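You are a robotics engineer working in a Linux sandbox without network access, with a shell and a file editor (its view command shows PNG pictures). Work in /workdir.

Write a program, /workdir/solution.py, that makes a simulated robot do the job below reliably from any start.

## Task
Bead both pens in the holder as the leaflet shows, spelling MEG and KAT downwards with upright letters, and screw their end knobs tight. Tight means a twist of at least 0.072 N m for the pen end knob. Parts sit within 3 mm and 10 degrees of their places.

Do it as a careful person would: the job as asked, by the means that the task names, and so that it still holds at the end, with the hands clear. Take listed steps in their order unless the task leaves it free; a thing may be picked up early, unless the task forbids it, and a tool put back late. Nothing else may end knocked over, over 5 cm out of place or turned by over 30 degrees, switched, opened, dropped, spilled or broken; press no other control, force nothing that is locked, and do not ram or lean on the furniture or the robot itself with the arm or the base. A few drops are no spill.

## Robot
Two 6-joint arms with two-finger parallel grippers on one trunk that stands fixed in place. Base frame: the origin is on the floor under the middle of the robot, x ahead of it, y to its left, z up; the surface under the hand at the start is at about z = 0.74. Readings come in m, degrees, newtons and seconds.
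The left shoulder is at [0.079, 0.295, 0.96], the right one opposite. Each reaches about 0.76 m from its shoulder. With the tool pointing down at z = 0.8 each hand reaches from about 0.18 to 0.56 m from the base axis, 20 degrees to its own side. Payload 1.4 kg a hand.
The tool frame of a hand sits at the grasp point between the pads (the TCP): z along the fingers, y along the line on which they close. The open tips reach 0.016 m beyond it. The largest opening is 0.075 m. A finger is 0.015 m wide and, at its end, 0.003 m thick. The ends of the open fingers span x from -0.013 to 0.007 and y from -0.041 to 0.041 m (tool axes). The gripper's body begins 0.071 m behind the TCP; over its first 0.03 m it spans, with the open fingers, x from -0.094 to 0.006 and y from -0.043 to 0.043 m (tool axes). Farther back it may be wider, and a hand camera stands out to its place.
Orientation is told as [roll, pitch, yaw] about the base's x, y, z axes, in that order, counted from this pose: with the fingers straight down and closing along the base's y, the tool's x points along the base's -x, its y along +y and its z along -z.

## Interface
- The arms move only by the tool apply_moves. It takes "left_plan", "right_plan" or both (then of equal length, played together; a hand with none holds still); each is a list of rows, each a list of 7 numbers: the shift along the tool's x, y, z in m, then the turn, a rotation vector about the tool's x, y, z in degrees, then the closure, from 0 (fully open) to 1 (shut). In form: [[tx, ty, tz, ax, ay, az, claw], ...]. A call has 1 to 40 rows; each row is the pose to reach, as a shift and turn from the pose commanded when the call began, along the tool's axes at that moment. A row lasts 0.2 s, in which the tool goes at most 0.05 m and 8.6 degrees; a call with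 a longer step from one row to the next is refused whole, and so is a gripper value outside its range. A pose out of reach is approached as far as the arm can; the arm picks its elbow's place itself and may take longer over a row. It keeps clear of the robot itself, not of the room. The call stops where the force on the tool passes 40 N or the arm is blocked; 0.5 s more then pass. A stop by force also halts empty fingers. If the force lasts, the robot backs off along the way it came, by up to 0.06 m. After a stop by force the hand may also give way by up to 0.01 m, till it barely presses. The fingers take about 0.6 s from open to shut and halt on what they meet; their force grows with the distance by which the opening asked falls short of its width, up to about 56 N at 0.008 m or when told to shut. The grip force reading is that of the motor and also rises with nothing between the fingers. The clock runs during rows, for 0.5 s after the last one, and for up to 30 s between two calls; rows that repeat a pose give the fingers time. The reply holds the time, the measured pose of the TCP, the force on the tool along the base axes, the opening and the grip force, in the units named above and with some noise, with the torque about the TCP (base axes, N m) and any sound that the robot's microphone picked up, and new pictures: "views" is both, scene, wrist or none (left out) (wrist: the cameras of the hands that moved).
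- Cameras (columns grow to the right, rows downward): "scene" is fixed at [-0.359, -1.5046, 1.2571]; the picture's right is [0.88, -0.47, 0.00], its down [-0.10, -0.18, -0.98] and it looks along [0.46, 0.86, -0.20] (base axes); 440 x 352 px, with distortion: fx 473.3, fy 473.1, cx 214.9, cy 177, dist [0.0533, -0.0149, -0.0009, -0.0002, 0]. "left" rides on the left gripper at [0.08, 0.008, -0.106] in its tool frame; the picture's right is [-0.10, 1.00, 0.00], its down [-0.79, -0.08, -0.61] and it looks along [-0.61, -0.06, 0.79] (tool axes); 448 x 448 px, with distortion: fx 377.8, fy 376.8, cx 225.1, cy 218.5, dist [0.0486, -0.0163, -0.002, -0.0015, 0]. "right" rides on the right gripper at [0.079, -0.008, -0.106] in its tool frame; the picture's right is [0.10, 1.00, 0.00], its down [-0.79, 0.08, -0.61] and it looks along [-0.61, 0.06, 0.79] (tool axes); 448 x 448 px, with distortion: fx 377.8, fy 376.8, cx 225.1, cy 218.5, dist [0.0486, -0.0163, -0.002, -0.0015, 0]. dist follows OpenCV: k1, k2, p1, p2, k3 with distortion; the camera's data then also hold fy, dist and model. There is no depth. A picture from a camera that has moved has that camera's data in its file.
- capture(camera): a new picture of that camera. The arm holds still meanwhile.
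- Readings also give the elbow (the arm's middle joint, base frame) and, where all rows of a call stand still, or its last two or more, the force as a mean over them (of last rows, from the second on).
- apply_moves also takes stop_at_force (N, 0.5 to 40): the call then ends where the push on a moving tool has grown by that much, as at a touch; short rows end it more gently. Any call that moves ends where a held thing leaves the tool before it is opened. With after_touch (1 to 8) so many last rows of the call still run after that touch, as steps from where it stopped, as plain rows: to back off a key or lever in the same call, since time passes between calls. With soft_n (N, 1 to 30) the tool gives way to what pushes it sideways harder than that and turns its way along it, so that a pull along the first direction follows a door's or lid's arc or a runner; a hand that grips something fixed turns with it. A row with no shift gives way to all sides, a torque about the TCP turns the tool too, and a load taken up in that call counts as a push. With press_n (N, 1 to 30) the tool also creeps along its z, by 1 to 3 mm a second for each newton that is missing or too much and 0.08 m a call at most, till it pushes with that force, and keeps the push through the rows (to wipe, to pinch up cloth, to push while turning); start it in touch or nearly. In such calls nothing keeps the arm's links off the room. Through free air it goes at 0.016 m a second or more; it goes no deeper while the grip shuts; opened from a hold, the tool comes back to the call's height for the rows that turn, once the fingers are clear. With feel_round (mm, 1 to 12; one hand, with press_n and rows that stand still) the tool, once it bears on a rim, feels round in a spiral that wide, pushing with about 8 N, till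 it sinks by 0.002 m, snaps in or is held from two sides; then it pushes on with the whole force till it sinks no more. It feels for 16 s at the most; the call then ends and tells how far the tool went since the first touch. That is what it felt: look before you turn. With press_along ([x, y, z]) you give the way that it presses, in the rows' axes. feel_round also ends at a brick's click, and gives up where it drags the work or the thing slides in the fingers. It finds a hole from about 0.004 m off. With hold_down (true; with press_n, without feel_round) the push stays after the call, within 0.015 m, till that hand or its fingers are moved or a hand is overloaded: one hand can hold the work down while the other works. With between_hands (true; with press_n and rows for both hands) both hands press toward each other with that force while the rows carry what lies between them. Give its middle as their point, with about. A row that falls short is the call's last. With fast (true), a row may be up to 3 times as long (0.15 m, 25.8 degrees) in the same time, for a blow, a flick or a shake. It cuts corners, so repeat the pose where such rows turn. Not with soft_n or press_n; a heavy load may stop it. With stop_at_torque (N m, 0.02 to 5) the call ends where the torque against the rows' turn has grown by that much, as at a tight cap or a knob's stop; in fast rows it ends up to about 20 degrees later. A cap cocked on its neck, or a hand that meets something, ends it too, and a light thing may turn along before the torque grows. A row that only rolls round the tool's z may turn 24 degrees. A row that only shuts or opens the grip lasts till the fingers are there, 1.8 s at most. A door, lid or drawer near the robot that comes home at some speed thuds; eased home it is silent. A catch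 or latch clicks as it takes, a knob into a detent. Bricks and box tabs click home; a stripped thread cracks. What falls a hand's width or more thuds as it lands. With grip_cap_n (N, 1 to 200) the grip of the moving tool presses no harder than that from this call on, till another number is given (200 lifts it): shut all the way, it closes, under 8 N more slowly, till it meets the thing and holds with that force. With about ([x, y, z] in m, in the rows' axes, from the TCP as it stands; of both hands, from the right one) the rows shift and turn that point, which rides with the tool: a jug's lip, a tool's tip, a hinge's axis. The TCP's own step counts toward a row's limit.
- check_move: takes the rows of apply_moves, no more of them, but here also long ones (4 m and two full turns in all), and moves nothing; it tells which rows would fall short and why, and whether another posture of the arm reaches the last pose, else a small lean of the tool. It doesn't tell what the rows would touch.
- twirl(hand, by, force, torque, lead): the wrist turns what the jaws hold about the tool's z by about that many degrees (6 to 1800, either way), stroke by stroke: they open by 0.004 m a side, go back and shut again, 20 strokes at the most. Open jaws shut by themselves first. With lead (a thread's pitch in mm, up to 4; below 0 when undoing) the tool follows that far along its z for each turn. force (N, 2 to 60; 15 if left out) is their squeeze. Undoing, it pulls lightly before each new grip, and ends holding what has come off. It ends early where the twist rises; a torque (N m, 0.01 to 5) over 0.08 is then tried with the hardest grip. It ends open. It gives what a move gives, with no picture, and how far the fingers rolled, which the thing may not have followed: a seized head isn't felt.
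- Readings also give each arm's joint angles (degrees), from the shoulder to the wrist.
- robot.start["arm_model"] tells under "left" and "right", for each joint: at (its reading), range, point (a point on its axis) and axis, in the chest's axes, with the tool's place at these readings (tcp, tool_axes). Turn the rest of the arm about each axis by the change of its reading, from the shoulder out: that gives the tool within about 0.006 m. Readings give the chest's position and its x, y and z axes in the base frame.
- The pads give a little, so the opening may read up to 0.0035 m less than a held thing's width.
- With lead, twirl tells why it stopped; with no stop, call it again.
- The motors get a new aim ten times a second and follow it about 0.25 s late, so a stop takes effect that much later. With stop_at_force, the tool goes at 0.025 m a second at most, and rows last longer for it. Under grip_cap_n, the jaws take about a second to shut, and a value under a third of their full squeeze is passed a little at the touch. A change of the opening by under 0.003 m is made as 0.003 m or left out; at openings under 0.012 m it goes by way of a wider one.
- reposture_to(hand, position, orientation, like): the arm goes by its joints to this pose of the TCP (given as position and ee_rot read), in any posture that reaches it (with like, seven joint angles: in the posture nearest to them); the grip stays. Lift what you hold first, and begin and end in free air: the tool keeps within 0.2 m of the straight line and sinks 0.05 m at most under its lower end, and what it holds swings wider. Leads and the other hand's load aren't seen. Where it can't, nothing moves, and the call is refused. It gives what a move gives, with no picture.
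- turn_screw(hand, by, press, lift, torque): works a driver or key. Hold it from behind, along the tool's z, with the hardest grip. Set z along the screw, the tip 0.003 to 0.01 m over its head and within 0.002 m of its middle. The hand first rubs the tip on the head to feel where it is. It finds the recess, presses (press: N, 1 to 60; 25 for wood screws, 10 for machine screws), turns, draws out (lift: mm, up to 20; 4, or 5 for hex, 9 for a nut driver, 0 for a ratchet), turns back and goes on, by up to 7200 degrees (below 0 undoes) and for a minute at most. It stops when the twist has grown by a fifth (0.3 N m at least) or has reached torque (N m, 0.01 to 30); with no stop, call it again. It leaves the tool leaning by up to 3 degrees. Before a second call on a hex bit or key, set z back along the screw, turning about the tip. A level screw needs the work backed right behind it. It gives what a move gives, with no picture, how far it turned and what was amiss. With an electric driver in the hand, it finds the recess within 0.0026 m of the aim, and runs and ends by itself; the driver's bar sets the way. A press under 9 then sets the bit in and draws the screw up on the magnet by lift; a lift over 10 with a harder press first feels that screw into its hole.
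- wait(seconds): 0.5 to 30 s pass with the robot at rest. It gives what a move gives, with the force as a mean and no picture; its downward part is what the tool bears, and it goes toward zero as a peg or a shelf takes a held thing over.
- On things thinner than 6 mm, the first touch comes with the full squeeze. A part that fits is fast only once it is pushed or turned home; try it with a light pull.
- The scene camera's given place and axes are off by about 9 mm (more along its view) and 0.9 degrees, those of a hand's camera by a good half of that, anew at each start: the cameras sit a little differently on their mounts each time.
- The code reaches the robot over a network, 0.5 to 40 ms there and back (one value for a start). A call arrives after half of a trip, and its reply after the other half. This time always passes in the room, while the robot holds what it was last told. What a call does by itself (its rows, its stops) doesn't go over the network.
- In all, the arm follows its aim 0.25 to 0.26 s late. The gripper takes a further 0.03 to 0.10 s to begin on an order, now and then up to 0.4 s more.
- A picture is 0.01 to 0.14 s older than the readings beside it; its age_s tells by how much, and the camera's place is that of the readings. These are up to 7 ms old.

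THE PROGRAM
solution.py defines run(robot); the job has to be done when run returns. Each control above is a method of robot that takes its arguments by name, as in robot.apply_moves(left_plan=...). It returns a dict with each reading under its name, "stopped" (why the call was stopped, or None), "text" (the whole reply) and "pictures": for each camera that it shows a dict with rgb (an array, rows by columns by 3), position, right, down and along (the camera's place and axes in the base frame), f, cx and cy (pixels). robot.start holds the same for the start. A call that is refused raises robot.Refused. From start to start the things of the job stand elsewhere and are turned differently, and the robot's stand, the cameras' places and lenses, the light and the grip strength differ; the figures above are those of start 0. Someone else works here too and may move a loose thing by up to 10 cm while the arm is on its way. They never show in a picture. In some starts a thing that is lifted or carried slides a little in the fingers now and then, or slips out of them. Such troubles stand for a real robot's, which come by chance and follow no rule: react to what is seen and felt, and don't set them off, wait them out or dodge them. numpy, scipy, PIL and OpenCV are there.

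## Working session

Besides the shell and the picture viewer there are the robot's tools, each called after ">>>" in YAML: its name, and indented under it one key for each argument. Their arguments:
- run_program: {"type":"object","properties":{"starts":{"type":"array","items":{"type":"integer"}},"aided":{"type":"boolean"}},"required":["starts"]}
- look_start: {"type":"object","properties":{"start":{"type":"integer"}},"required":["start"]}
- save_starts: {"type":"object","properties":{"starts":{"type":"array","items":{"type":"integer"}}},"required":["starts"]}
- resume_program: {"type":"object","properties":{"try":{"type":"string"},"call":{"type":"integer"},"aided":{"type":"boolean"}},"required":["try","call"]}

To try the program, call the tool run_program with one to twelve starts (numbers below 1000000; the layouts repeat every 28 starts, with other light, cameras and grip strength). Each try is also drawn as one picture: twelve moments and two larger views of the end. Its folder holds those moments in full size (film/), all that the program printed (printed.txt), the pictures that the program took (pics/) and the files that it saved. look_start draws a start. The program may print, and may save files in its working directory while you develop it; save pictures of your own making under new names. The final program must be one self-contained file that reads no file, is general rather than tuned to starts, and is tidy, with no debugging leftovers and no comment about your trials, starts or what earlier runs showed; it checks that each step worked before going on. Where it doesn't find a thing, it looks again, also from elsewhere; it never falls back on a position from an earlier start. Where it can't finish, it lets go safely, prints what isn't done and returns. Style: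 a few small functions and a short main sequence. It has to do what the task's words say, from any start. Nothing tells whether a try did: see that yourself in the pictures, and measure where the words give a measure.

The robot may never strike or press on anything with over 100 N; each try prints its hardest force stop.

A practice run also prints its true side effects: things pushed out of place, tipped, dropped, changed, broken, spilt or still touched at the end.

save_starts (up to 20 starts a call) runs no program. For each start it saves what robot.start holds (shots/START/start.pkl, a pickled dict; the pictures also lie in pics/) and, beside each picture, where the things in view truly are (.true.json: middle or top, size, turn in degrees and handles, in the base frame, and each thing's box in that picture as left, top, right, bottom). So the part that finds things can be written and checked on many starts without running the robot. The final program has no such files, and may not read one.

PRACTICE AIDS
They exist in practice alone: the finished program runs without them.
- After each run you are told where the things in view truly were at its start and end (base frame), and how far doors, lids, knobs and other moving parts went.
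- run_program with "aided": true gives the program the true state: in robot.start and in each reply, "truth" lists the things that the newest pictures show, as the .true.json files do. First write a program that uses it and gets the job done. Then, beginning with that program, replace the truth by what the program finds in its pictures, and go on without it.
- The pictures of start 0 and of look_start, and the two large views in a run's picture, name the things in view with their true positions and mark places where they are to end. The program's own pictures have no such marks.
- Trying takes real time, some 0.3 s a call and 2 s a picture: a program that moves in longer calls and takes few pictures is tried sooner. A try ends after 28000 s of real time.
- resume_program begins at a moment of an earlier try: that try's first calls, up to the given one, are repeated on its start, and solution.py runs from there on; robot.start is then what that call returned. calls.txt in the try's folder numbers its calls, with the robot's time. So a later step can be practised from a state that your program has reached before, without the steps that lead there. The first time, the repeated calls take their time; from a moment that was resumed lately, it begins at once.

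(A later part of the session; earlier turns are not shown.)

```bash
cd /workdir && cat parts/50_find.py parts/60_travel.py
```

```text
# ---------------------------------------------------------------- finding things

CELL = 2 * MM
GRID = np.moveaxis(np.mgrid[0.12:0.86:CELL, -0.52:0.64:CELL, 0:1], 0, -1)[:, :, 0]
HUES = {"red": 0, "orange": 24, "yellow": 48, "green": 134, "teal": 184, "blue": 222, "purple": 268, "pink": 332}


def overhead(shots, layer, points):
    """The median of a layer of the pictures at some points; 0 where fewer than two shots see them."""
    values = np.empty((len(shots), *points.shape[:-1]), np.float32)
    for own, shot in zip(values, shots):
        own[:] = np.where(shot.sees(points), sample(layer(shot), shot.pixels(points)), np.nan)
    values.sort(0)
    count = np.isfinite(values).sum(0, keepdims=True)
    return np.where(count > 1, np.take_along_axis(values, np.maximum(count - 1, 0) // 2, 0), 0)[0]


def peaks(scores, apart, least):
    """The cells that score highest in their surroundings, best first."""
    smooth = cv2.GaussianBlur(scores, (0, 0), 0.7)
    cells = np.argwhere((smooth == cv2.dilate(smooth, np.ones((int(2 * apart / CELL) + 1,) * 2))) & (smooth > least))
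    return sorted(map(tuple, cells), key=lambda cell: -smooth[cell])


def watching(shots, place, most=8):
    """The nearest shots that see a place."""
    around = place + ring(4 * MM, corners=4)
    return sorted((shot for shot in shots if shot.sees(around).all()), key=lambda shot: np.linalg.norm(shot.eye - place))[:most]


def colours_at(shots, place):
    """Samples of a small thing's colours, how full each is, and how light the thing is beside the rest of the picture."""
    disc = np.vstack([ring(radius * MM, corners=12) for radius in (2, 3.5, 5)])
    seen = [sample(shot.rgb, shot.pixels(place + disc @ shot.camera[:3, :3].T)) for shot in shots]
    colours = np.vstack([own * shot.arm.balance for own, shot in zip(seen, shots)])
    light = np.median([own.mean(1) / np.median(shot.rgb[shot.clear > 0]) for own, shot in zip(seen, shots)])
    return colours, np.ptp(colours, axis=1) / (colours.max(1) + 20), light


def hue_gaps(shots, place, names):
    """By how many degrees the hue of a small thing lies off each of some named ones."""
    colours, fullness, _ = colours_at(shots, place)
    telling = colours[np.argsort(fullness * np.where(colours.max(1) > 240, 0.5, 1))[-len(colours) // 3:]]
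    hues = cv2.cvtColor(np.float32(telling[None]), cv2.COLOR_RGB2HSV)[0, :, 0]
    return {name: np.median(np.abs(wrap(hues - HUES[name], 360))) for name in names}


def hue_at(shots, place, names):
    gaps = hue_gaps(shots, place, names)
    return min(gaps, key=gaps.get)


def woodness(shot):
    _, red, yellow = np.moveaxis(shot.lab(), -1, 0)
    return np.float32((yellow > 12) & (red > -0.3 * yellow) & (red < yellow))


def lightness(shot):
    return np.float32(shot.grey - np.median(shot.grey[shot.clear > 0]))


def find_block(shots, shape, layer, where=True, last_seen=None):
    """The pose of a block that stands out from the table in a layer of the pictures; its x points away from the robot."""
    size = np.ptp(shape[0], axis=0)
    points = GRID + (TABLE + size[2]) * Z
    seen = np.minimum(overhead(shots, layer, points), overhead(shots, layer, GRID + (TABLE + 5 * MM) * Z))
    yaws, scores = np.arange(-90, 90, 5) * DEG, []
    for yaw in yaws:
        beyond = Box(pose(axes=turn(Z, yaw)), size / 2).distance(GRID[:71, :71] * 2 - GRID[35, 35] * 2)
        inside, outside = beyond < 0, (beyond > 2 * CELL) & (beyond < 6 * CELL)
        kernel = cv2.resize(inside / inside.sum() - outside / outside.sum(), (141, 141))
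        scores.append(cv2.filter2D(seen, -1, kernel))
    found = [(last_seen, 0.58)]
    for cell in peaks(np.max(scores, 0) * where, 40 * MM, 0)[:3]:
        guess, own = pose(points[cell], turn(Z, yaws[np.argmax(scores, 0)[cell]])), watching(shots, points[cell], 12)
        guess, _ = fit(own, shape, guess, upright(4 * MM, 5 * MM, 3 * DEG), reach=8, wobble=0.6)
        found.append(fit(own, shape, guess, upright(MM, MM, DEG, DEG), wobble=1))
    frame = max(found, key=lambda result: result[1])[0]
    note('block', np.ptp(shape[0], axis=0), None if frame is None else frame[:3, 3], [round(f[1], 2) for f in found])
    if frame is None:
        raise Trouble("the holder, the rack or the peg board was not found")
    return frame


def levelling(points, heights):
    """The shift and tip that bring some points to their known heights."""
    middle = points.mean(0)
    terms = np.c_[np.ones(len(points)), (points - middle)[:, :2]]
    plane = least_squares(lambda plane: softened((terms @ plane + points[:, 2] - heights) / MM), np.zeros(3), x_scale=MM).x
    return shifted(pose(middle), np.array([0, 0, plane[0], plane[2], -plane[1], 0])) @ pose(-middle)


STANDING, LYING = [np.eye(3)], list(turn(Z, np.arange(8) * np.pi / 4) @ turn(Y, np.pi / 2))


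def shape_of(name):
    return CUBE if name in LETTERS else KNOB if name == "knob" else ROUND


@dataclass(eq=False)
class Piece:
    """A bead or a knob; the z of its pose runs along its hole, towards its proper top."""
    name: str
    pose: np.ndarray
    clarity: float = 0.0
    sure: bool = False

    @property
    def shape(self):
        return shape_of(self.name)

    @property
    def place(self):
        return self.pose[:3, 3]

    @property
    def middle(self):
        """The point by which it is taken."""
        return self.place

    @property
    def flats(self):
        """The directions, in its own frame, in which the pads can lie flat on it."""
        return np.r_[np.eye(3), -np.eye(3)] if self.shape is CUBE else ring(1, corners=72)

    @property
    def best_lean(self):
        """The tilt of the tool that suits it best."""
        return (47 if self.shape is PEN else 42 if self.shape is KNOB else 33) * DEG

    @property
    def mouth(self):
        return self.point(self.shape[0][:, 2].min())

    @property
    def stands(self):
        return (abs(self.pose[2, 2]) if self.shape is ROUND else self.pose[2, 2]) > 0.9

    def point(self, height):
        return self.place + height * self.pose[:3, 2]

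    def carried(self, frame):
        return replace(self, pose=frame @ self.pose)

    def parts(self, shot):
        """The body, and the ends that are turned towards the camera."""
        towards = unit(shot.eye - self.place) @ self.pose[:3, 2]
        return self.shape[:1] + [end for end in self.shape[1:] if np.sign(end[0, 2]) * towards > 0.15]

    def fitted(self, shots, doubt, **options):
        frame, clarity = fit(shots, self.parts, self.pose, doubt, **options)
        return replace(self, pose=frame, clarity=clarity)

    def spotted(self, shots, shifts, turns=(0, 0, 0), **options):
        """The piece where the shots show it, given its doubt as rows of shifts and as turns about the three axes."""
        wobble = WOBBLE * (len(shots) > 1)
        rough = replace(self, pose=spot(shots, self.parts, self.pose, shifts, wobble))
        return rough.fitted(shots, block_diag(shifts / 2, np.diag(turns)), wobble=wobble, **options)

    def sighted(self, shot, doubt, turns=(0, 0, 0)):
        """The piece where one shot shows it; its distance from the camera is left as it was."""
        return self.spotted([shot], doubt * across(self.middle - shot.eye), turns)


@dataclass(eq=False)
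class Pen(Piece):
    """A pen, with the names of the beads on it."""
    beads: list = field(default_factory=list)
    shape, flats = PEN, ring(1, corners=12)[1::2]

    @property
    def middle(self):
        return self.point(58 * MM)

    @property
    def tip(self):
        return self.point(PEN_LENGTH)

    @property
    def seat(self):
        """The height over the foot at which the next bead comes to rest."""
        return COLLAR + BEAD * len(self.beads)

    def seated(self, name, level):
        """A bead at some level on the pen, or a knob at the top before it is screwed home."""
        return Piece(name, self.pose @ pose((COLLAR + (level + 0.5) * BEAD + 3 * MM * (name == "knob")) * Z))

    def parts(self, shot):
        stack = [shape_of(name)[0] + (COLLAR + (k + 0.5) * BEAD) * Z for k, name in enumerate(self.beads)]
        return PEN[:2] + stack + [np.maximum(part, [-1, -1, self.seat]) for part in PEN[2:]]


def stroke(*corners):
    return np.reshape(corners, (-1, 2))


# The letter on each colour of cube, as strokes in mm, and whether it is darker (-1) or lighter (1) than the cube.
LETTERS = {"red": (1, [stroke(-3.3, -4, -3.3, 3, -2.7, 3, 0, -3.9, 2.7, 3, 3.3, 3, 3.3, -4)]),
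           "yellow": (-1, [stroke(3.2, 3.6, -2.9, 3.6, -2.9, -4.4, 3.4, -4.4), stroke(-2.9, -0.4, 2.7, -0.4)]),
           "green": (1, [stroke(3.2, 2.1, 1.7, 3.2, -0.8, 3.3, -2.8, 2.2, -3.5, -0.3, -2.9, -2.7, -0.9, -4, 1.5, -4, 3.5, -2.9, 3.5, -0.8, 1.1, -0.8)]),
           "orange": (-1, [stroke(-3.1, 3.4, -3.1, -4.3), stroke(2.7, 3.4, -2.6, -1.1), stroke(-0.8, 0.1, 3.3, -4.3)]),
           "purple": (1, [stroke(-3.6, -4.4, -0.2, 3.4, 0.2, 3.4, 3.6, -4.4), stroke(-2.4, -2.1, 2.4, -2.1)]),
           "blue": (1, [stroke(-3.7, 3.7, 3.7, 3.7), stroke(0, 3.7, 0, -4.7)]),
           "pink": (1, [stroke(-3, -4.3, -3, 3.4, 1.8, 3.4, 3, 1.4, 1.8, -0.7, -3, -0.7), stroke(0.8, -0.7, 3.2, -4.3)])}
FACE = np.dstack([np.full((23, 23), 7), *np.meshgrid(*[np.linspace(-5.5, 5.5, 23)] * 2)]) * MM
WAYS_UP = Rotation.from_rotvec(np.array([0 * X, X, -X, Y, -Y, 2 * X]) * np.pi / 2).as_matrix()


def pattern(values):
    return unit(np.ravel(values - np.mean(values)) + 1e-9)


def faces_of(name):
    """A cube's six faces, as their axes and the patterns that they should show."""
    ink, strokes = LETTERS[name]
    lines = [np.int32(16 * (2 * line + 11)) for line in strokes]
    letter = cv2.polylines(np.zeros(FACE.shape[:2], np.float32), lines, False, ink, 2, shift=4)
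    hole = -np.float32(np.linalg.norm(FACE[..., 1:], axis=-1) < 2.7 * MM)
    letter, hole = (pattern(cv2.GaussianBlur(face, (0, 0), 1)) for face in (letter, hole))
    return [(turn(Z, k * np.pi / 2), letter) for k in range(4)] + [(turn(Y, side * np.pi / 2), hole) for side in (1, -1)]


def read_cube(shots, cube):
    """The cube, named by its colour and its letter, with its pose turned so that the letters stand along z."""
    places, gaps = [cube.sighted(shot, MM).place for shot in shots], hue_gaps(shots, cube.place, LETTERS)

    def likeness(reading):
        total = -0.15 * gaps[reading.name]
        for (axes, expected), (shot, place) in product(faces_of(reading.name), zip(shots, places)):
            face = pose(place, reading.pose[:3, :3] @ axes)
            points, width = carry(face, FACE), unit(shot.eye - place) @ face[:3, 0] / np.linalg.norm(shot.eye - place)
            if width > 0.8 and shot.sees(points).all():
                total += width ** 2 * pattern(sample(shot.grey, shot.pixels(points))) @ expected
        return total

    readings = [replace(cube, name=name, pose=frame) for name in sorted(gaps, key=gaps.get)[:2] for frame in cube.pose @ pose(axes=WAYS_UP)]
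    note('  read', [(r.name, round(gaps[r.name]), r.pose[2, 2].round(), round(likeness(r))) for r in sorted(readings, key=likeness)[::-1][:3]]) if len(shots) < 4 else 0
    return max(readings, key=likeness)


def rolled(bead, shot):
    """A round bead, turned over if a shot clearly shows its hole somewhere else."""
    tips, ways = all_ways(np.arange(0, 91, 5) * DEG, np.arange(0, 360, 5) * DEG)
    frames, scores = bead.pose @ pose(axes=turn(Z, ways) @ turn(Y, tips)), 0.1 * (tips < 20 * DEG)
    for rim in ROUND[1:]:
        pixels = shot.pixels(carry(frames, rim))
        normals = unit((np.roll(pixels, 1, 1) - np.roll(pixels, -1, 1)) @ [[0, -1], [1, 0]] + 1e-9)
        agreement = shot.agreement(pixels.reshape(-1, 2), normals.reshape(-1, 2)).reshape(len(frames), -1).mean(1)
        facing = np.sign(rim[0, 2]) * frames[:, :3, 2] @ unit(shot.eye - bead.place)
        scores = scores + np.clip(2 * facing - 0.3, 0, 1) * (agreement - 0.3)
    best = np.argmax(scores)
    return replace(bead, pose=frames[best]) if tips[best] > 20 * DEG else bead


def knurling(shot, knob):
    """From -1 to 1, how well the streaks on a knob's side run along its axis."""
    axis = knob.pose[:3, 2]
    sideways = unit(np.cross(axis, shot.eye - knob.place))
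    angles, heights = all_ways(np.linspace(-1, 1, 15), np.linspace(-5, 1, 5) * MM)
    patch = knob.place + np.c_[7 * MM * np.sin(angles), 7 * MM * np.cos(angles), heights] @ [sideways, np.cross(sideways, axis), axis]
    pixels = shot.pixels(patch)
    return shot.agreement(pixels, unit(shot.pixels(patch + MM * axis) - pixels) @ [[0, -1], [1, 0]]).mean()


def read_knob(shots, place):
    """A knob, standing or lying. It mirrors the table, so its streaks count as well as its outline."""
    knobs = [clearest(shots, place, 1.5 * MM, ("knob", [axes])) for axes in STANDING + LYING]
    knobs = [replace(knob, clarity=knob.clarity + 0.3 * np.mean([knurling(shot, knob) for shot in shots])) for knob in knobs]
    return max(knobs, key=lambda knob: knob.clarity + 0.05 * knob.stands)


def clearest(shots, place, doubt, *choices):
    """Of some kinds of piece, each with ways in which it may be turned, the one that shows most clearly near a place."""
    pieces = [Piece(name, pose(place, axes)).spotted(shots[:5], np.diag([doubt, doubt, 1.2 * MM]), 15 * DEG * Z, most=30)
              for name, ways in choices for axes in ways]
    best = max(pieces, key=lambda piece: piece.clarity + 0.08 * piece.stands)
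    return best.fitted(shots, upright(MM, 0.7 * MM, 4 * DEG), reach=1.5)


def identify(shots, place):
    """The piece that lies about at a place."""
    cubes = ("red", turn(Z, np.array([0, 30, 60]) * DEG))
    place = clearest(shots, place, 6 * MM, cubes, ("white", STANDING), ("knob", STANDING)).place
    _, fullness, light = colours_at(shots, place)
    if np.percentile(fullness, 70) > 0.2:
        piece = clearest(shots, place, 1.5 * MM, ("teal", STANDING) if hue_at(shots, place, HUES) == "teal" else cubes)
    elif light < 0.62:
        piece = clearest(shots, place, 1.5 * MM, cubes, ("black", STANDING + LYING[:4]))
    else:
        piece = clearest(shots, place, 1.5 * MM, cubes, ("white", STANDING + LYING[:4]), ("knob", STANDING))
        if piece.name == "knob" or piece.clarity < 0.45:
            piece = read_knob(shots, place)
    return read_cube(shots, piece) if piece.shape is CUBE else piece


# ---------------------------------------------------------------- keeping clear of things

# The hand as balls: x, y, z and radius in the tool's frame.
FINGER_BALLS = np.vstack([np.interp([0, 0.07, 0.16, 0.28, 0.45, 0.7, 1], [0, 1], [0, 1])[:, None] * np.subtract(root, tip) + tip
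                          for tip, root in [((3.5, 1, 11.5, 3), (-6, 12, -55, 14)), ((1, 1, 11.5, 3), (-32, 12, -55, 14)),
                                            ((-1.5, 1, 11.5, 3), (-62, 12, -55, 14))]]) * MM
BODY_BALLS = np.array([(x, y, -88, 23) for x in (-15, -44, -75) for y in (-27, 0, 27)]
                      + [(-44, 0, -125, 40), (-44, 0, -166, 40), (-95, 0, -170, 36), (86, 0, -114, 21), (55, 0, -122, 14), (25, 0, -126, 14)]) * MM
OWN_ARM = Box(pose(0.08 * Z), np.array([0.05, 0.05, 0.18]))
HIGH, ARMS_APART = 0.97, 50 * MM


def as_balls(arm, motors, width):
    """The centres, in each posture, and the radii of balls that stand for the hand, its load and the forearm."""
    frames = [arm.stand @ frame for frame in links(arm.base, motors + arm.bend(motors))]
    fingers = [(FINGER_BALLS + [0, width / 2, 0, 0]) * [1, side, 1, 1] for side in (1, -1)]
    load = [np.r_[arm.held.point(height), 8 * MM] for height in np.arange(0, np.vstack(arm.held.shape)[:, 2].max(), BEAD)] if arm.held else []
    balls = np.vstack([BODY_BALLS, *load, *fingers])
    forearm = np.linspace(0.4, 1, 5)[:, None] * FOREARM
    centres = [carry(frames[-1], balls[:, :3]), carry(frames[2], forearm), carry(frames[3], WRIST[None] / 2)]
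    return np.concatenate(centres, -2), np.r_[balls[:, 3], [35 * MM] * 6]


def clearance(bench, arm, motors, width, but=None):
    """How far an arm keeps from the things, the other arm and (but for the fingertips) the table, in each posture."""
    centres, radii = as_balls(arm, motors, width)
    other = bench.other(arm)
    balls = np.r_[bench.balls(but), np.column_stack(as_balls(other, other.motors, other.read("grip_width"))) + [0, 0, 0, ARMS_APART]]
    distances = [np.where(radii > 8 * MM, centres[..., 2] - bench.floor(centres), 1)] + [box.distance(centres) for box in bench.boxes(but)]
    distances.append([(cdist(own, balls[:, :3]) - balls[:, 3]).min(1) for own in centres])
    distances.append(np.where(radii < 30 * MM, OWN_ARM.distance(carry(inverse(links(arm.base, motors)[1]), centres)), 1))
    return (np.min(distances, 0) - radii).min(-1)


def lifted(arm, tool, height):
    """A pose above the given one, drawn in towards the arm as far as its reach asks."""
    inwards = unit((arm.base - tool[:3, 3]) * [1, 1, 0])
    shifts = np.linspace(0, 0.2, 21)[:, None] * inwards + max(height - tool[2, 3], 0) * Z
    choices = pose(shifts) @ tool
    usable = arm.reaches(choices, slack=2 * DEG)
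    return choices[np.argmax(usable)] if usable.any() else tool


def best_way(bench, arm, goal, but):
    """The postures on the way to a tool pose that best keeps clear of everything."""
    start, ways = arm.tool, []
    width = max(arm.read("grip_width"), OPENING * (1 - arm.claw))
    for leaving, arriving in product((0, 0.84, HIGH, HIGH + 0.1), repeat=2):
        stops = [arm.motors, *arm.motors_for(np.array([lifted(arm, start, leaving), lifted(arm, goal, arriving), goal]))]
        motors = np.vstack([np.linspace(a, b, 400) for a, b in zip(stops, stops[1:])])
        gaps = clearance(bench, arm, motors[::16], width, but)
        lengths = np.linalg.norm(np.diff(np.r_[motors[::16], motors[-1:]], axis=0), axis=1)
        ways.append((lengths @ (1 + 300 * np.exp(-gaps / (7 * MM))), gaps.min(), motors))
    gap = min(ways, key=lambda way: way[0])[1]; note('travel', arm.name, goal[:3, 3].round(3), 'gap', round(gap / MM)) if gap < 8 * MM else 0
    return min(ways, key=lambda way: way[0])[-1]


def travel(bench, arm, goal, but=None):
    for _ in range(2):
        if arm.follow(best_way(bench, arm, goal, but)):
            break
        if np.linalg.norm(difference(arm.tool, goal)[:3]) < 25 * MM:
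            return
    arm.barred.append(arm.motors_for(goal))
    raise Trouble(f"the {arm.name} arm was held up on its way")


def park(bench, *arms):
    """Draws the arms back, first the one that is less in the thick of things."""
    for arm in sorted(arms or bench.arms, key=lambda arm: -np.linalg.norm(arm.tool[:3, 3] - bench.holder[:3, 3])):
        if np.linalg.norm(difference(arm.tool, resting(arm))[:3]) > 30 * MM:
            travel(bench, arm, resting(arm))
```

```bash
cd /workdir && cat parts/65_grasp.py parts/68_fetch.py parts/70_pens.py
```

```text
# ---------------------------------------------------------------- looking closely

# Points in the tool's frame: where a thing sits in the pads, and where things are seen well from near and from farther off.
PAD, NEAR, FAR = np.array([[2.2, 0, 9.9], [15, 0, 50], [0, 0, 145]]) * MM
GAPE = 28 * MM
GENTLE_GRIP, LIGHT_GRIP, HARDEST_GRIP = 9, 18, 200


def tool_at(point, axes, pad=PAD):
    """The tool poses with some axes that put a point of the hand at a point in the room."""
    return pose(point - (axes @ pad[..., None])[..., 0], axes)


def bearing(arm, place):
    return np.arctan2(*(place - arm.base)[1::-1])


def span(arm, places):
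    return np.linalg.norm((places - arm.base)[..., :2], axis=-1)


def hindrance(bench, arm, tools, but=None, approach=0 * Z, width=GAPE):
    """For each tool pose and its approach a cost that grows near things, a straight elbow and postures that were barred."""
    pairs, costs = np.array([tools, pose(approach) @ tools]), np.full(len(tools), np.inf)
    usable = arm.reaches(pairs.reshape(-1, 4, 4)).reshape(2, -1).all(0)
    if usable.any():
        motors = arm.motors_for(pairs[:, usable].reshape(-1, 4, 4))
        gaps = clearance(bench, arm, motors, width, but).reshape(2, -1).min(0)
        slack = motors[:, 2].reshape(2, -1).min(0) - JOINT_RANGE[0, 2]
        costs[usable] = np.where(gaps > 0, 20 * np.exp(-np.abs(gaps) / (3 * MM)), np.inf) + np.exp(-slack / (10 * DEG))
        for barred in arm.barred:
            costs[usable] += 5 * np.exp(-((motors[-usable.sum():] - barred) ** 2).sum(1) / (25 * DEG) ** 2)
    return costs


def hidden(bench, arm, tools, place):
    """For each tool pose, how much of what lies round a place the large things hide from the hand's camera."""
    eyes = (tools @ arm.mount)[:, :3, 3]
    boxes = [box for box in bench.boxes() if not box.spans(place)]
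    return np.mean([np.any([box.hides(eyes, point) for box in boxes], 0) for point in place + ring(9 * MM, corners=6)], 0)


def viewpoints(bench, arm, place, spot, tilt, heading=None, count=1):
    """Tool poses that show a place well, each from another side, at about a tilt and a heading."""
    ways, tilts, scales = all_ways(bearing(arm, place) + np.arange(-100, 101, 10) * DEG, np.arange(-10, 66, 5) * DEG, [1, 1.3, 1.7, 2.3, 3.2])
    tools = tool_at(place, aim(ways, tilts), spot * scales[:, None] ** Z)
    costs = 3 * hindrance(bench, arm, tools) + 20 * hidden(bench, arm, tools, place) + 2 * np.abs(tilts - tilt) + scales
    costs += 0.3 * np.abs(ways - bearing(arm, place)) if heading is None else 3 * np.abs(wrap(ways - heading))
    if costs.min() == np.inf:
        raise Trouble(f"the {arm.name} hand cannot get a look at {place.round(2)}")
    chosen, sights = [], unit((tools @ arm.mount)[:, :3, 3] - place)
    for _ in range(count):
        chosen.append(np.argmin(costs))
        costs += 5 * np.exp((sights @ sights[chosen[-1]] - 1) / 0.1)
    note('  views', arm.name, [(round(ways[k] / DEG), round(tilts[k] / DEG), float(scales[k])) for k in chosen])
    return tools[sorted(chosen, key=lambda k: ways[k])]


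def look_round(bench, arm, place, spot=NEAR, tilt=35 * DEG, count=3):
    """Shots of a place from several sides."""
    shots, arm.claw = [], 0.4
    for tool in viewpoints(bench, arm, place, spot, tilt, count=count):
        travel(bench, arm, tool)
        shots.append(arm.look())
    return shots


def examine(bench, arm, piece):
    """Takes a close look at what was noted as a piece; returns what is there, or None."""
    shots = look_round(bench, arm, piece.place)
    seen = identify(shots, piece.place * [1, 1, 0] + (bench.floor(piece.place) + 6 * MM) * Z)
    note('examine', piece.name, '->', seen.name, seen.place, ((seen.place - piece.place) / MM).round(1), 'up', seen.pose[2, 2].round(1), round(seen.clarity, 2), 'true', true_offset(seen))
    checkpoint((shots, piece, seen), 'close')
    bench.forget(piece)
    if seen.clarity < (0.55 if seen.shape is CUBE else 0.35):
        return None
    seen.sure = True
    bench.remember(seen)
    return seen


# ---------------------------------------------------------------- taking hold and setting down

def squared_up(piece, tools):
    """The piece's axes, seen from each tool once the pads lie flat on it, and the angles by which they turn it."""
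    axes = np.swapaxes(tools[..., :3, :3], -1, -2) @ piece.pose[:3, :3]
    flats = (axes @ piece.flats[np.argmax(axes[..., 1, :] @ piece.flats.T, -1), :, None])[..., 0]
    angles = np.arccos(np.minimum(flats[..., 1], 1)) * (piece.shape is not ROUND)
    return turn(unit(np.cross(flats, Y) + 1e-12), angles) @ axes, angles


def lean_of(piece, axes):
    """The tilt of the tool at which a piece, held with the given axes, is nearest to upright."""
    lean = np.arctan2(-axes[..., 0, 2], -axes[..., 2, 2])
    return wrap(lean, np.pi) if piece.shape is ROUND else lean


def fits(bench, arm, piece, axes, socket, slack=0.0):
    """Whether a piece, held with the given axes, can be brought upright to its place over a socket."""
    leans = np.reshape(lean_of(piece, axes), -1)
    low, high = (43 * DEG, 56 * DEG) if piece.shape is PEN else (22 * DEG, 54 * DEG)
    farthest = socket + (0.08 if piece.shape is PEN else 0.135) * Z + (0.002 if slack else 0.008) * bench.holder[:3, 0]
    tools = tool_at(farthest, aim(np.full(len(leans), bench.heading), leans))
    return (np.abs(axes[..., 1, 2]) < 0.06) & (leans > low - slack) & (leans < high + slack) & arm.reaches(tools)


def over_floor(tools, floor):
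    """Tool poses, raised where a fingertip would be under a height."""
    tips = carry(tools, np.vstack(both_fingers(FINGER[:1], 17 * MM)))[..., 2].min(-1)
    return pose(np.maximum(floor - tips, 0)[:, None] * Z) @ tools


def approach_to(piece, tools):
    """The shift from each grasp to where the hand waits: before a standing pen, and up between the pads for other things."""
    if piece.shape is PEN and piece.stands:
        return -30 * MM * unit(tools[..., :3, 2] * [1, 1, 0] + 1e-9)
    return 16 * MM * unit(Z - tools[..., :3, 1] * tools[..., 2:3, 1])


def best_grasp(bench, arm, piece, socket):
    """The cost and the tool pose of the best grasp: one that fits the pen, else one that stands the piece up, else any."""
    side = min((piece.pose[:3, :3] @ piece.flats.T).T, key=lambda flat: abs(flat[2]))
    headings, tilts, rolls = all_ways(np.arctan2(side[1], side[0]) + np.arange(0, 360, 10) * DEG,
                                      np.arange(-40, 71, 5) * DEG, np.array([0, 15, -15, 30, -30, 45, -45, 60, -60]) * DEG)
    tools = over_floor(tool_at(piece.middle, aim(headings, tilts, rolls)), piece.middle[2] - BEAD / 2)
    axes, twists = squared_up(piece, tools)
    leans = lean_of(piece, axes)
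    costs = np.minimum(np.where(np.abs(leans - 5 * DEG) < 56 * DEG, 6, 12) + 15 * axes[:, 1, 2] ** 2, 12)
    costs = np.where(fits(bench, arm, piece, axes, socket) & (rolls == 0), 3 * np.abs(leans - piece.best_lean), costs)
    costs += (60 if piece.shape is PEN else 12) * twists ** 2 + 15 * tools[:, 2, 1] ** 2 + 0.5 * wrap(headings - bearing(arm, piece.place)) ** 2
    approaches, sunk = approach_to(piece, tools), max(TABLE + BEAD / 2 - piece.middle[2], 0)
    costs += hindrance(bench, arm, raised(tools, sunk), piece, approaches) + 4 * hidden(bench, arm, pose(approaches) @ tools, piece.middle)
    k = np.argmin(costs); note('  grasp', arm.name, piece.name, round(costs[k], 1), 'h/t/r/twist/lean', (np.array([wrap(headings[k]), tilts[k], rolls[k], twists[k], leans[k]]) / DEG).round())
    return costs.min(), tools[np.argmin(costs)]


def holds(arm):
    return arm.held is not None and 7 * MM < arm.read("grip_width") < 20 * MM


def holds_well(bench, arm, socket):
    """Whether the held piece sits well between the pads, and so that it can go to its place over a socket."""
    firm = (arm.held.middle - PAD) @ unit(X + Z) < 4.5 * MM
    return firm and fits(bench, arm, arm.held, arm.held.pose[:3, :3], socket, slack=3 * DEG).all()


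def check_hold(arm):
    """Makes sure that the piece is still in the fingers, and notes how it sits there."""
    shot = arm.look()
    if not holds(arm):
        raise Trouble(f"the {arm.held.name} piece is not in the fingers")
    view = shot.from_hand()
    view.clear = np.ones_like(shot.clear)
    before = arm.held
    sight = unit((arm.held.middle - view.eye) * [1, 0, 1])
    shifts = np.array([2 * np.cross(sight, Y), 0.7 * sight, 0.2 * Y]) * MM
    arm.held = arm.held.spotted([view], shifts, (5 if arm.held.shape is CUBE else 1.5) * DEG * Y)
    arm.held = rolled(arm.held, view) if arm.held.shape is ROUND else arm.held
    note('hold', arm.held.name, (arm.held.middle / MM).round(1), 'moved', (difference(before.pose, arm.held.pose) / [MM, MM, MM, DEG, DEG, DEG]).round(1), round(arm.held.clarity, 2), shot.width, 'true', true_offset(arm.held.carried(arm.tool)))
    return shot


def aim_at(bench, arm, piece, tool):
    """From over a grasp, the piece as a last look shows it; as it was known where something hides it."""
    if hidden(bench, arm, tool[None], piece.middle) > 0.4:
        return piece
    seen = piece.sighted(arm.look(), 1.5 * MM)
    note('pick', piece.name, ((seen.middle - piece.middle) / MM).round(1), round(seen.clarity, 2), round(piece.clarity, 2))
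    if seen.clarity < 0.45 * piece.clarity:
        raise Trouble(f"the {piece.name} piece is no longer where it was")
    return seen


def pick(bench, arm, piece, tool):
    """Takes a piece with the tool about in the given pose, and lifts it clear. A grasp that fails is shunned from then on."""
    arm.claw, over = 1 - GAPE / OPENING, pose(approach_to(piece, tool))
    travel(bench, arm, over @ tool, but=None if piece.shape is PEN else piece)
    arm.barred.append(arm.motors)
    seen = aim_at(bench, arm, piece, arm.tool)
    tool = pose(seen.middle - piece.middle) @ tool
    arm.settle(over @ tool, within=2 * MM, tries=2)
    arm.settle(tool, within=0.8 * MM, tries=5)
    note('  at', (difference(tool, arm.tool)[:3] / MM).round(1), arm.read('force'))
    axes, middle = squared_up(seen, arm.tool)[0], seen.carried(inverse(arm.tool)).middle * [1, 0, 1]
    arm.held = replace(seen, pose=pose(middle, axes) @ pose(-seen.carried(inverse(seen.pose)).middle))
    for force in (GENTLE_GRIP, HARDEST_GRIP):
        arm.open_to(0, grip_cap_n=force)
        note('  shut', force, arm.read('grip_width'), arm.read('grasp_force'))
    bench.forget(piece)
    arm.line(raised(arm.tool, 55 * MM if piece.shape is PEN else 20 * MM))
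    check_hold(arm)
    arm.barred.pop()


def draw_out(bench, arm, piece):
    """Draws a piece that lies too far off, or too near another thing, over the table with a fingertip on its top."""
    paths = piece.place + np.linspace(0.3, 1, 6)[:, None, None] * ring(80 * MM)
    end = paths[-1, np.argmin(np.exp(-bench.room(paths, piece) / (12 * MM)).sum(0) + 10 * span(arm, paths[-1]))]
    headings, tilts, rolls = all_ways(np.arange(-30, 31, 10) * DEG, np.arange(20, 76, 2.5) * DEG, np.arange(-75, 76, 15) * DEG)
    axes, corners = aim(bearing(arm, piece.place) + headings, tilts, rolls), np.vstack(both_fingers(FINGER[:1], 0))
    tools = tool_at(piece.place + BEAD / 2 * Z, axes, corners[np.argmin(axes[:, 2] @ corners.T, 1)])
    costs = hindrance(bench, arm, tools, piece, 10 * MM * Z, width=0) + headings ** 2 + (np.abs(rolls) - 45 * DEG) ** 2
    k = np.argmin(costs); note('draw', piece.name, round(costs[k], 1), 'h/t/r', (np.array([headings[k], tilts[k], rolls[k]]) / DEG).round(), ((end - piece.place) / MM).round())
    if costs.min() == np.inf:
        raise Trouble(f"the {piece.name} piece lies out of reach")
    tool, arm.claw = tools[np.argmin(costs)], 0.4
    travel(bench, arm, raised(tool, 20 * MM))
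    shift = pose(piece.sighted(arm.look(), 1.5 * MM).place - piece.place)
    arm.open_to(0)
    arm.settle(raised(shift @ tool, 2 * MM), within=MM)
    note('  over', (shift[:3, 3] / MM).round(1), true_look(arm, piece.place))
    pressing = dict(press_n=2, press_along=(-arm.tool[2, :3]).tolist())
    arm.open_to(0, rows=4, **pressing)
    note('  pressed', ((arm.tool - shift @ tool)[:3, 3] / MM).round(1), arm.read('force'))
    arm.line(pose(end - piece.place) @ arm.tool, 0.12, **pressing)
    note('  drawn', ((arm.tool - shift @ tool)[:3, 3] / MM).round(1), arm.read('force'), true_look(arm, end))
    arm.settle(raised(arm.tool, 25 * MM), within=3 * MM)
    piece.pose = pose(end, piece.pose[:3, :3])


def free_spot(bench, arm):
    """A free place on the table before the holder that an arm reaches from all sides."""
    along, aside = all_ways(np.arange(-0.23, -0.09, 0.01), np.arange(-0.5, 0.3, 0.01))
    spots = carry(bench.holder, np.c_[along, aside, 0 * along]) * [1, 1, 0] + (TABLE + BEAD / 2) * Z
    return spots[np.argmin(np.exp(-bench.room(spots) / (25 * MM)) + 3 * np.abs(span(arm, spots) - 0.32) + span(bench.other(arm), spots))]


def set_down(bench, arm):
    """Sets the held piece on a free spot: upright if it can, else with its top towards the arm."""
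    spot, held = free_spot(bench, arm), arm.held
    headings, tilts, rolls = all_ways(np.arange(-90, 91, 15) * DEG, np.arange(-40, 51, 5) * DEG, np.arange(-60, 61, 15) * DEG)
    axes = aim(bearing(arm, spot) + headings, tilts, rolls)
    ups = axes @ held.pose[:3, 2]
    slants = np.arccos(np.clip(np.abs(ups[:, 2]) if held.shape is ROUND else ups[:, 2], -1, 1))
    lowest = ((held.shape[0] + held.place @ held.pose[:3, :3]) @ np.swapaxes(axes @ held.pose[:3, :3], 1, 2))[..., 2].min(1)
    tools = tool_at(spot, axes, held.middle)
    tools[:, 2, 3] = TABLE - lowest
    tools = over_floor(tools, TABLE)
    costs = 25 * wrap(slants, np.pi / 2) ** 2 + 7 * np.round(slants / (np.pi / 2)) + 2 * ups @ unit((spot - arm.base) * [1, 1, 0]) * (slants > 1)
    costs += 10 * tools[:, 2, 1] ** 2 + 0.3 * headings ** 2 + 0.3 * rolls ** 2 + hindrance(bench, arm, tools, approach=25 * MM * Z)
    tool = tools[np.argmin(costs)]
    k = np.argmin(costs); note('set down', held.name, spot, round(costs[k], 1), 'h/t/r/slant', (np.array([headings[k], tilts[k], rolls[k], slants[k]]) / DEG).round())
    travel(bench, arm, raised(tool, 25 * MM))
    arm.settle(tool, within=1.5 * MM)
    bench.remember(arm.held.carried(arm.tool))
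    release(arm, 25 * MM * Z)


def release(arm, way):
    """Opens the fingers and draws them back."""
    arm.open_to(GAPE, grip_cap_n=HARDEST_GRIP)
    arm.held = None
    arm.line(pose(way) @ arm.tool)


# ---------------------------------------------------------------- fetching

WORK_AREA, REACH = 0.45, 0.77
AWKWARD = 22


def examine_pen(bench, arm, pen):
    shots = look_round(bench, arm, pen.point(0.08), FAR / 1.5, 45 * DEG)
    seen = pen.spotted(shots, np.diag([4, 4, 2]) * MM, (2 * DEG, 2 * DEG, 0))
    note('examine pen', pen.name, ((seen.middle - pen.middle) / MM).round(1), round(seen.clarity, 2), 'true', true_offset(seen))
    checkpoint((shots, pen, seen), 'close')
    bench.forget(pen)
    if seen.clarity < 0.35 or hue_at(shots, seen.middle, NAMES) != pen.name:
        return None
    bench.remember(seen)
    return seen


def candidates(bench, name, within):
    """What may be the thing of some name: first what was taken for it, then what has not been seen well."""
    if name in NAMES:
        return [bench.pens[name]] if name in bench.pens else []
    away = {piece: np.linalg.norm(piece.place - bench.holder[:3, 3]) for piece in bench.pieces}
    unclear = [piece for piece in away if not piece.sure and (0.3 < piece.clarity < 0.72 or piece.name in ("white", "knob"))]
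    possible = [piece for piece in away if away[piece] < within and (piece.name == name or piece in unclear)]
    return sorted(possible, key=lambda piece: (away[piece] > WORK_AREA, piece.name != name, away[piece]))


def find(bench, name, socket):
    """The arm that takes a thing best, and the thing as that arm has seen it from close by."""
    for again in (False, True):
        if again:
            look_again(bench)
        for piece in candidates(bench, name, np.inf if again else WORK_AREA):
            arm = min(bench.arms, key=lambda arm: (best_grasp(bench, arm, piece, socket)[0], span(arm, piece.place)))
            if span(arm, piece.place) < REACH:
                park(bench, bench.other(arm))
                seen = (examine_pen if piece.shape is PEN else examine)(bench, arm, piece)
                if seen and seen.name == name:
                    return arm, seen
    raise Trouble(f"no {name} piece was found within reach")


def fetch(bench, name, socket):
    """Takes a thing so that it can go to its place over a socket, first setting it down better where needed."""
    for _ in range(ATTEMPTS):
        park(bench)
        arm, piece = find(bench, name, socket)
        cost, tool = best_grasp(bench, arm, piece, socket)
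        if cost > AWKWARD and piece.shape is not PEN and bench.floor(piece.place) == TABLE:
            draw_out(bench, arm, piece)
        elif cost < np.inf:
            pick(bench, arm, piece, tool)
            if holds_well(bench, arm, socket):
                return arm
            put_away(bench, arm)
    raise Trouble(f"the {name} piece could not be taken as needed")


def put_away(bench, arm):
    """Returns a held pen to the rack, and sets any other piece on the table."""
    if arm.held.shape is not PEN:
        return set_down(bench, arm)
    others = [pen.place for pen in bench.pens.values()] + [bench.holder[:3, 3]]
    hole = max(carry(bench.rack, RACK_HOLES), key=lambda hole: cdist([hole], others).min())
    heading = bearing(arm, hole)
    insert(bench, arm, hole, heading + wrap(yaw_of(bench.rack) - heading, 60 * DEG))


def let_go(bench):
    """Puts down what a hand still holds, and draws the arms back."""
    for arm in bench.arms:
        if holds(arm):
            put_away(bench, arm)
        elif arm.read("grip_width") < 20 * MM:
            release(arm, 0 * Z)
    park(bench)


# ---------------------------------------------------------------- putting things in their places

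def lower(arm, tool):
    """Goes straight down to a pose unless something bars the way; returns the height that is left."""
    for _ in range(2):
        stopped = arm.line(tool, stop_at_force=12)
        note('lower', (difference(tool, arm.tool)[:3] / MM).round(1), arm.read('force'), bool(stopped))
        if not stopped:
            break
    return arm.tool[2, 3] - tool[2, 3]


def holding_up(arm, point, heading):
    """The tool pose that holds a piece upright with its lower end at a point."""
    return tool_at(point, aim(heading, lean_of(arm.held, arm.held.pose[:3, :3])), arm.held.mouth)


def insert(bench, arm, hole, heading):
    """Lowers the held pen into a hole and leaves it there, trying a little to each side where it does not go in."""
    travel(bench, arm, holding_up(arm, hole + 15 * MM * Z, heading))
    for x, y, twist in ((0, 0, 0), (-4, 0, 6), (4, 0, -6), (0, -4, 15), (0, 4, -15), (0, 0, 30)):
        check_hold(arm)
        over = holding_up(arm, hole + np.array([x, y, 6]) * MM, heading + twist * DEG)
        arm.settle(over, within=MM)
        if lower(arm, raised(over, PEN_FOOT - hole[2] - 6 * MM)) < 18 * MM:
            bench.remember(arm.held.carried(arm.tool))
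            return release(arm, approach_to(arm.held, arm.tool) + 10 * MM * Z)
        arm.line(raised(over, 5 * MM))
    raise Trouble(f"the {arm.held.name} pen does not go into its hole")


def inspect(bench, place):
    """Two shots of a place on the holder, by the hand that is nearest."""
    arm = min(bench.arms, key=lambda arm: np.linalg.norm(arm.tool[:3, 3] - place))
    return look_round(bench, arm, place, 1.5 * NEAR, 45 * DEG, count=2)


def stands_in_holder(bench, pen):
    shots = inspect(bench, pen.point(COLLAR + BEAD))
    seen = pen.spotted(shots, np.diag([2, 2, 6]) * MM, (DEG, DEG, 0))
    note('stands', pen.name, ((seen.place - pen.place) / MM).round(1), round(seen.clarity, 2), 'true', true_offset(pen))
    checkpoint((shots, pen, seen), 'stands')
    return seen.clarity > 0.35 and seen.place[2] - pen.place[2] < 5 * MM


def persist(bench, step, done):
    """Makes attempts at a step until it is seen to be done."""
    for attempt in range(ATTEMPTS):
        try:
            let_go(bench)
            if attempt and done():
                return
            step()
            if done():
                return
            note('NOT SEATED')
        except Trouble as trouble:
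            note('TROUBLE', trouble)
            print(f"Trying again, as {trouble}.")
    raise Trouble("a step failed again and again")


def seat_pen(bench, name):
    socket = bench.sockets[name]
    pen = Pen(name, pose((*socket[:2], PEN_FOOT), bench.holder[:3, :3]))
    persist(bench, lambda: insert(bench, fetch(bench, name, socket), socket, bench.heading), lambda: stands_in_holder(bench, pen))
    bench.remember(pen)
```

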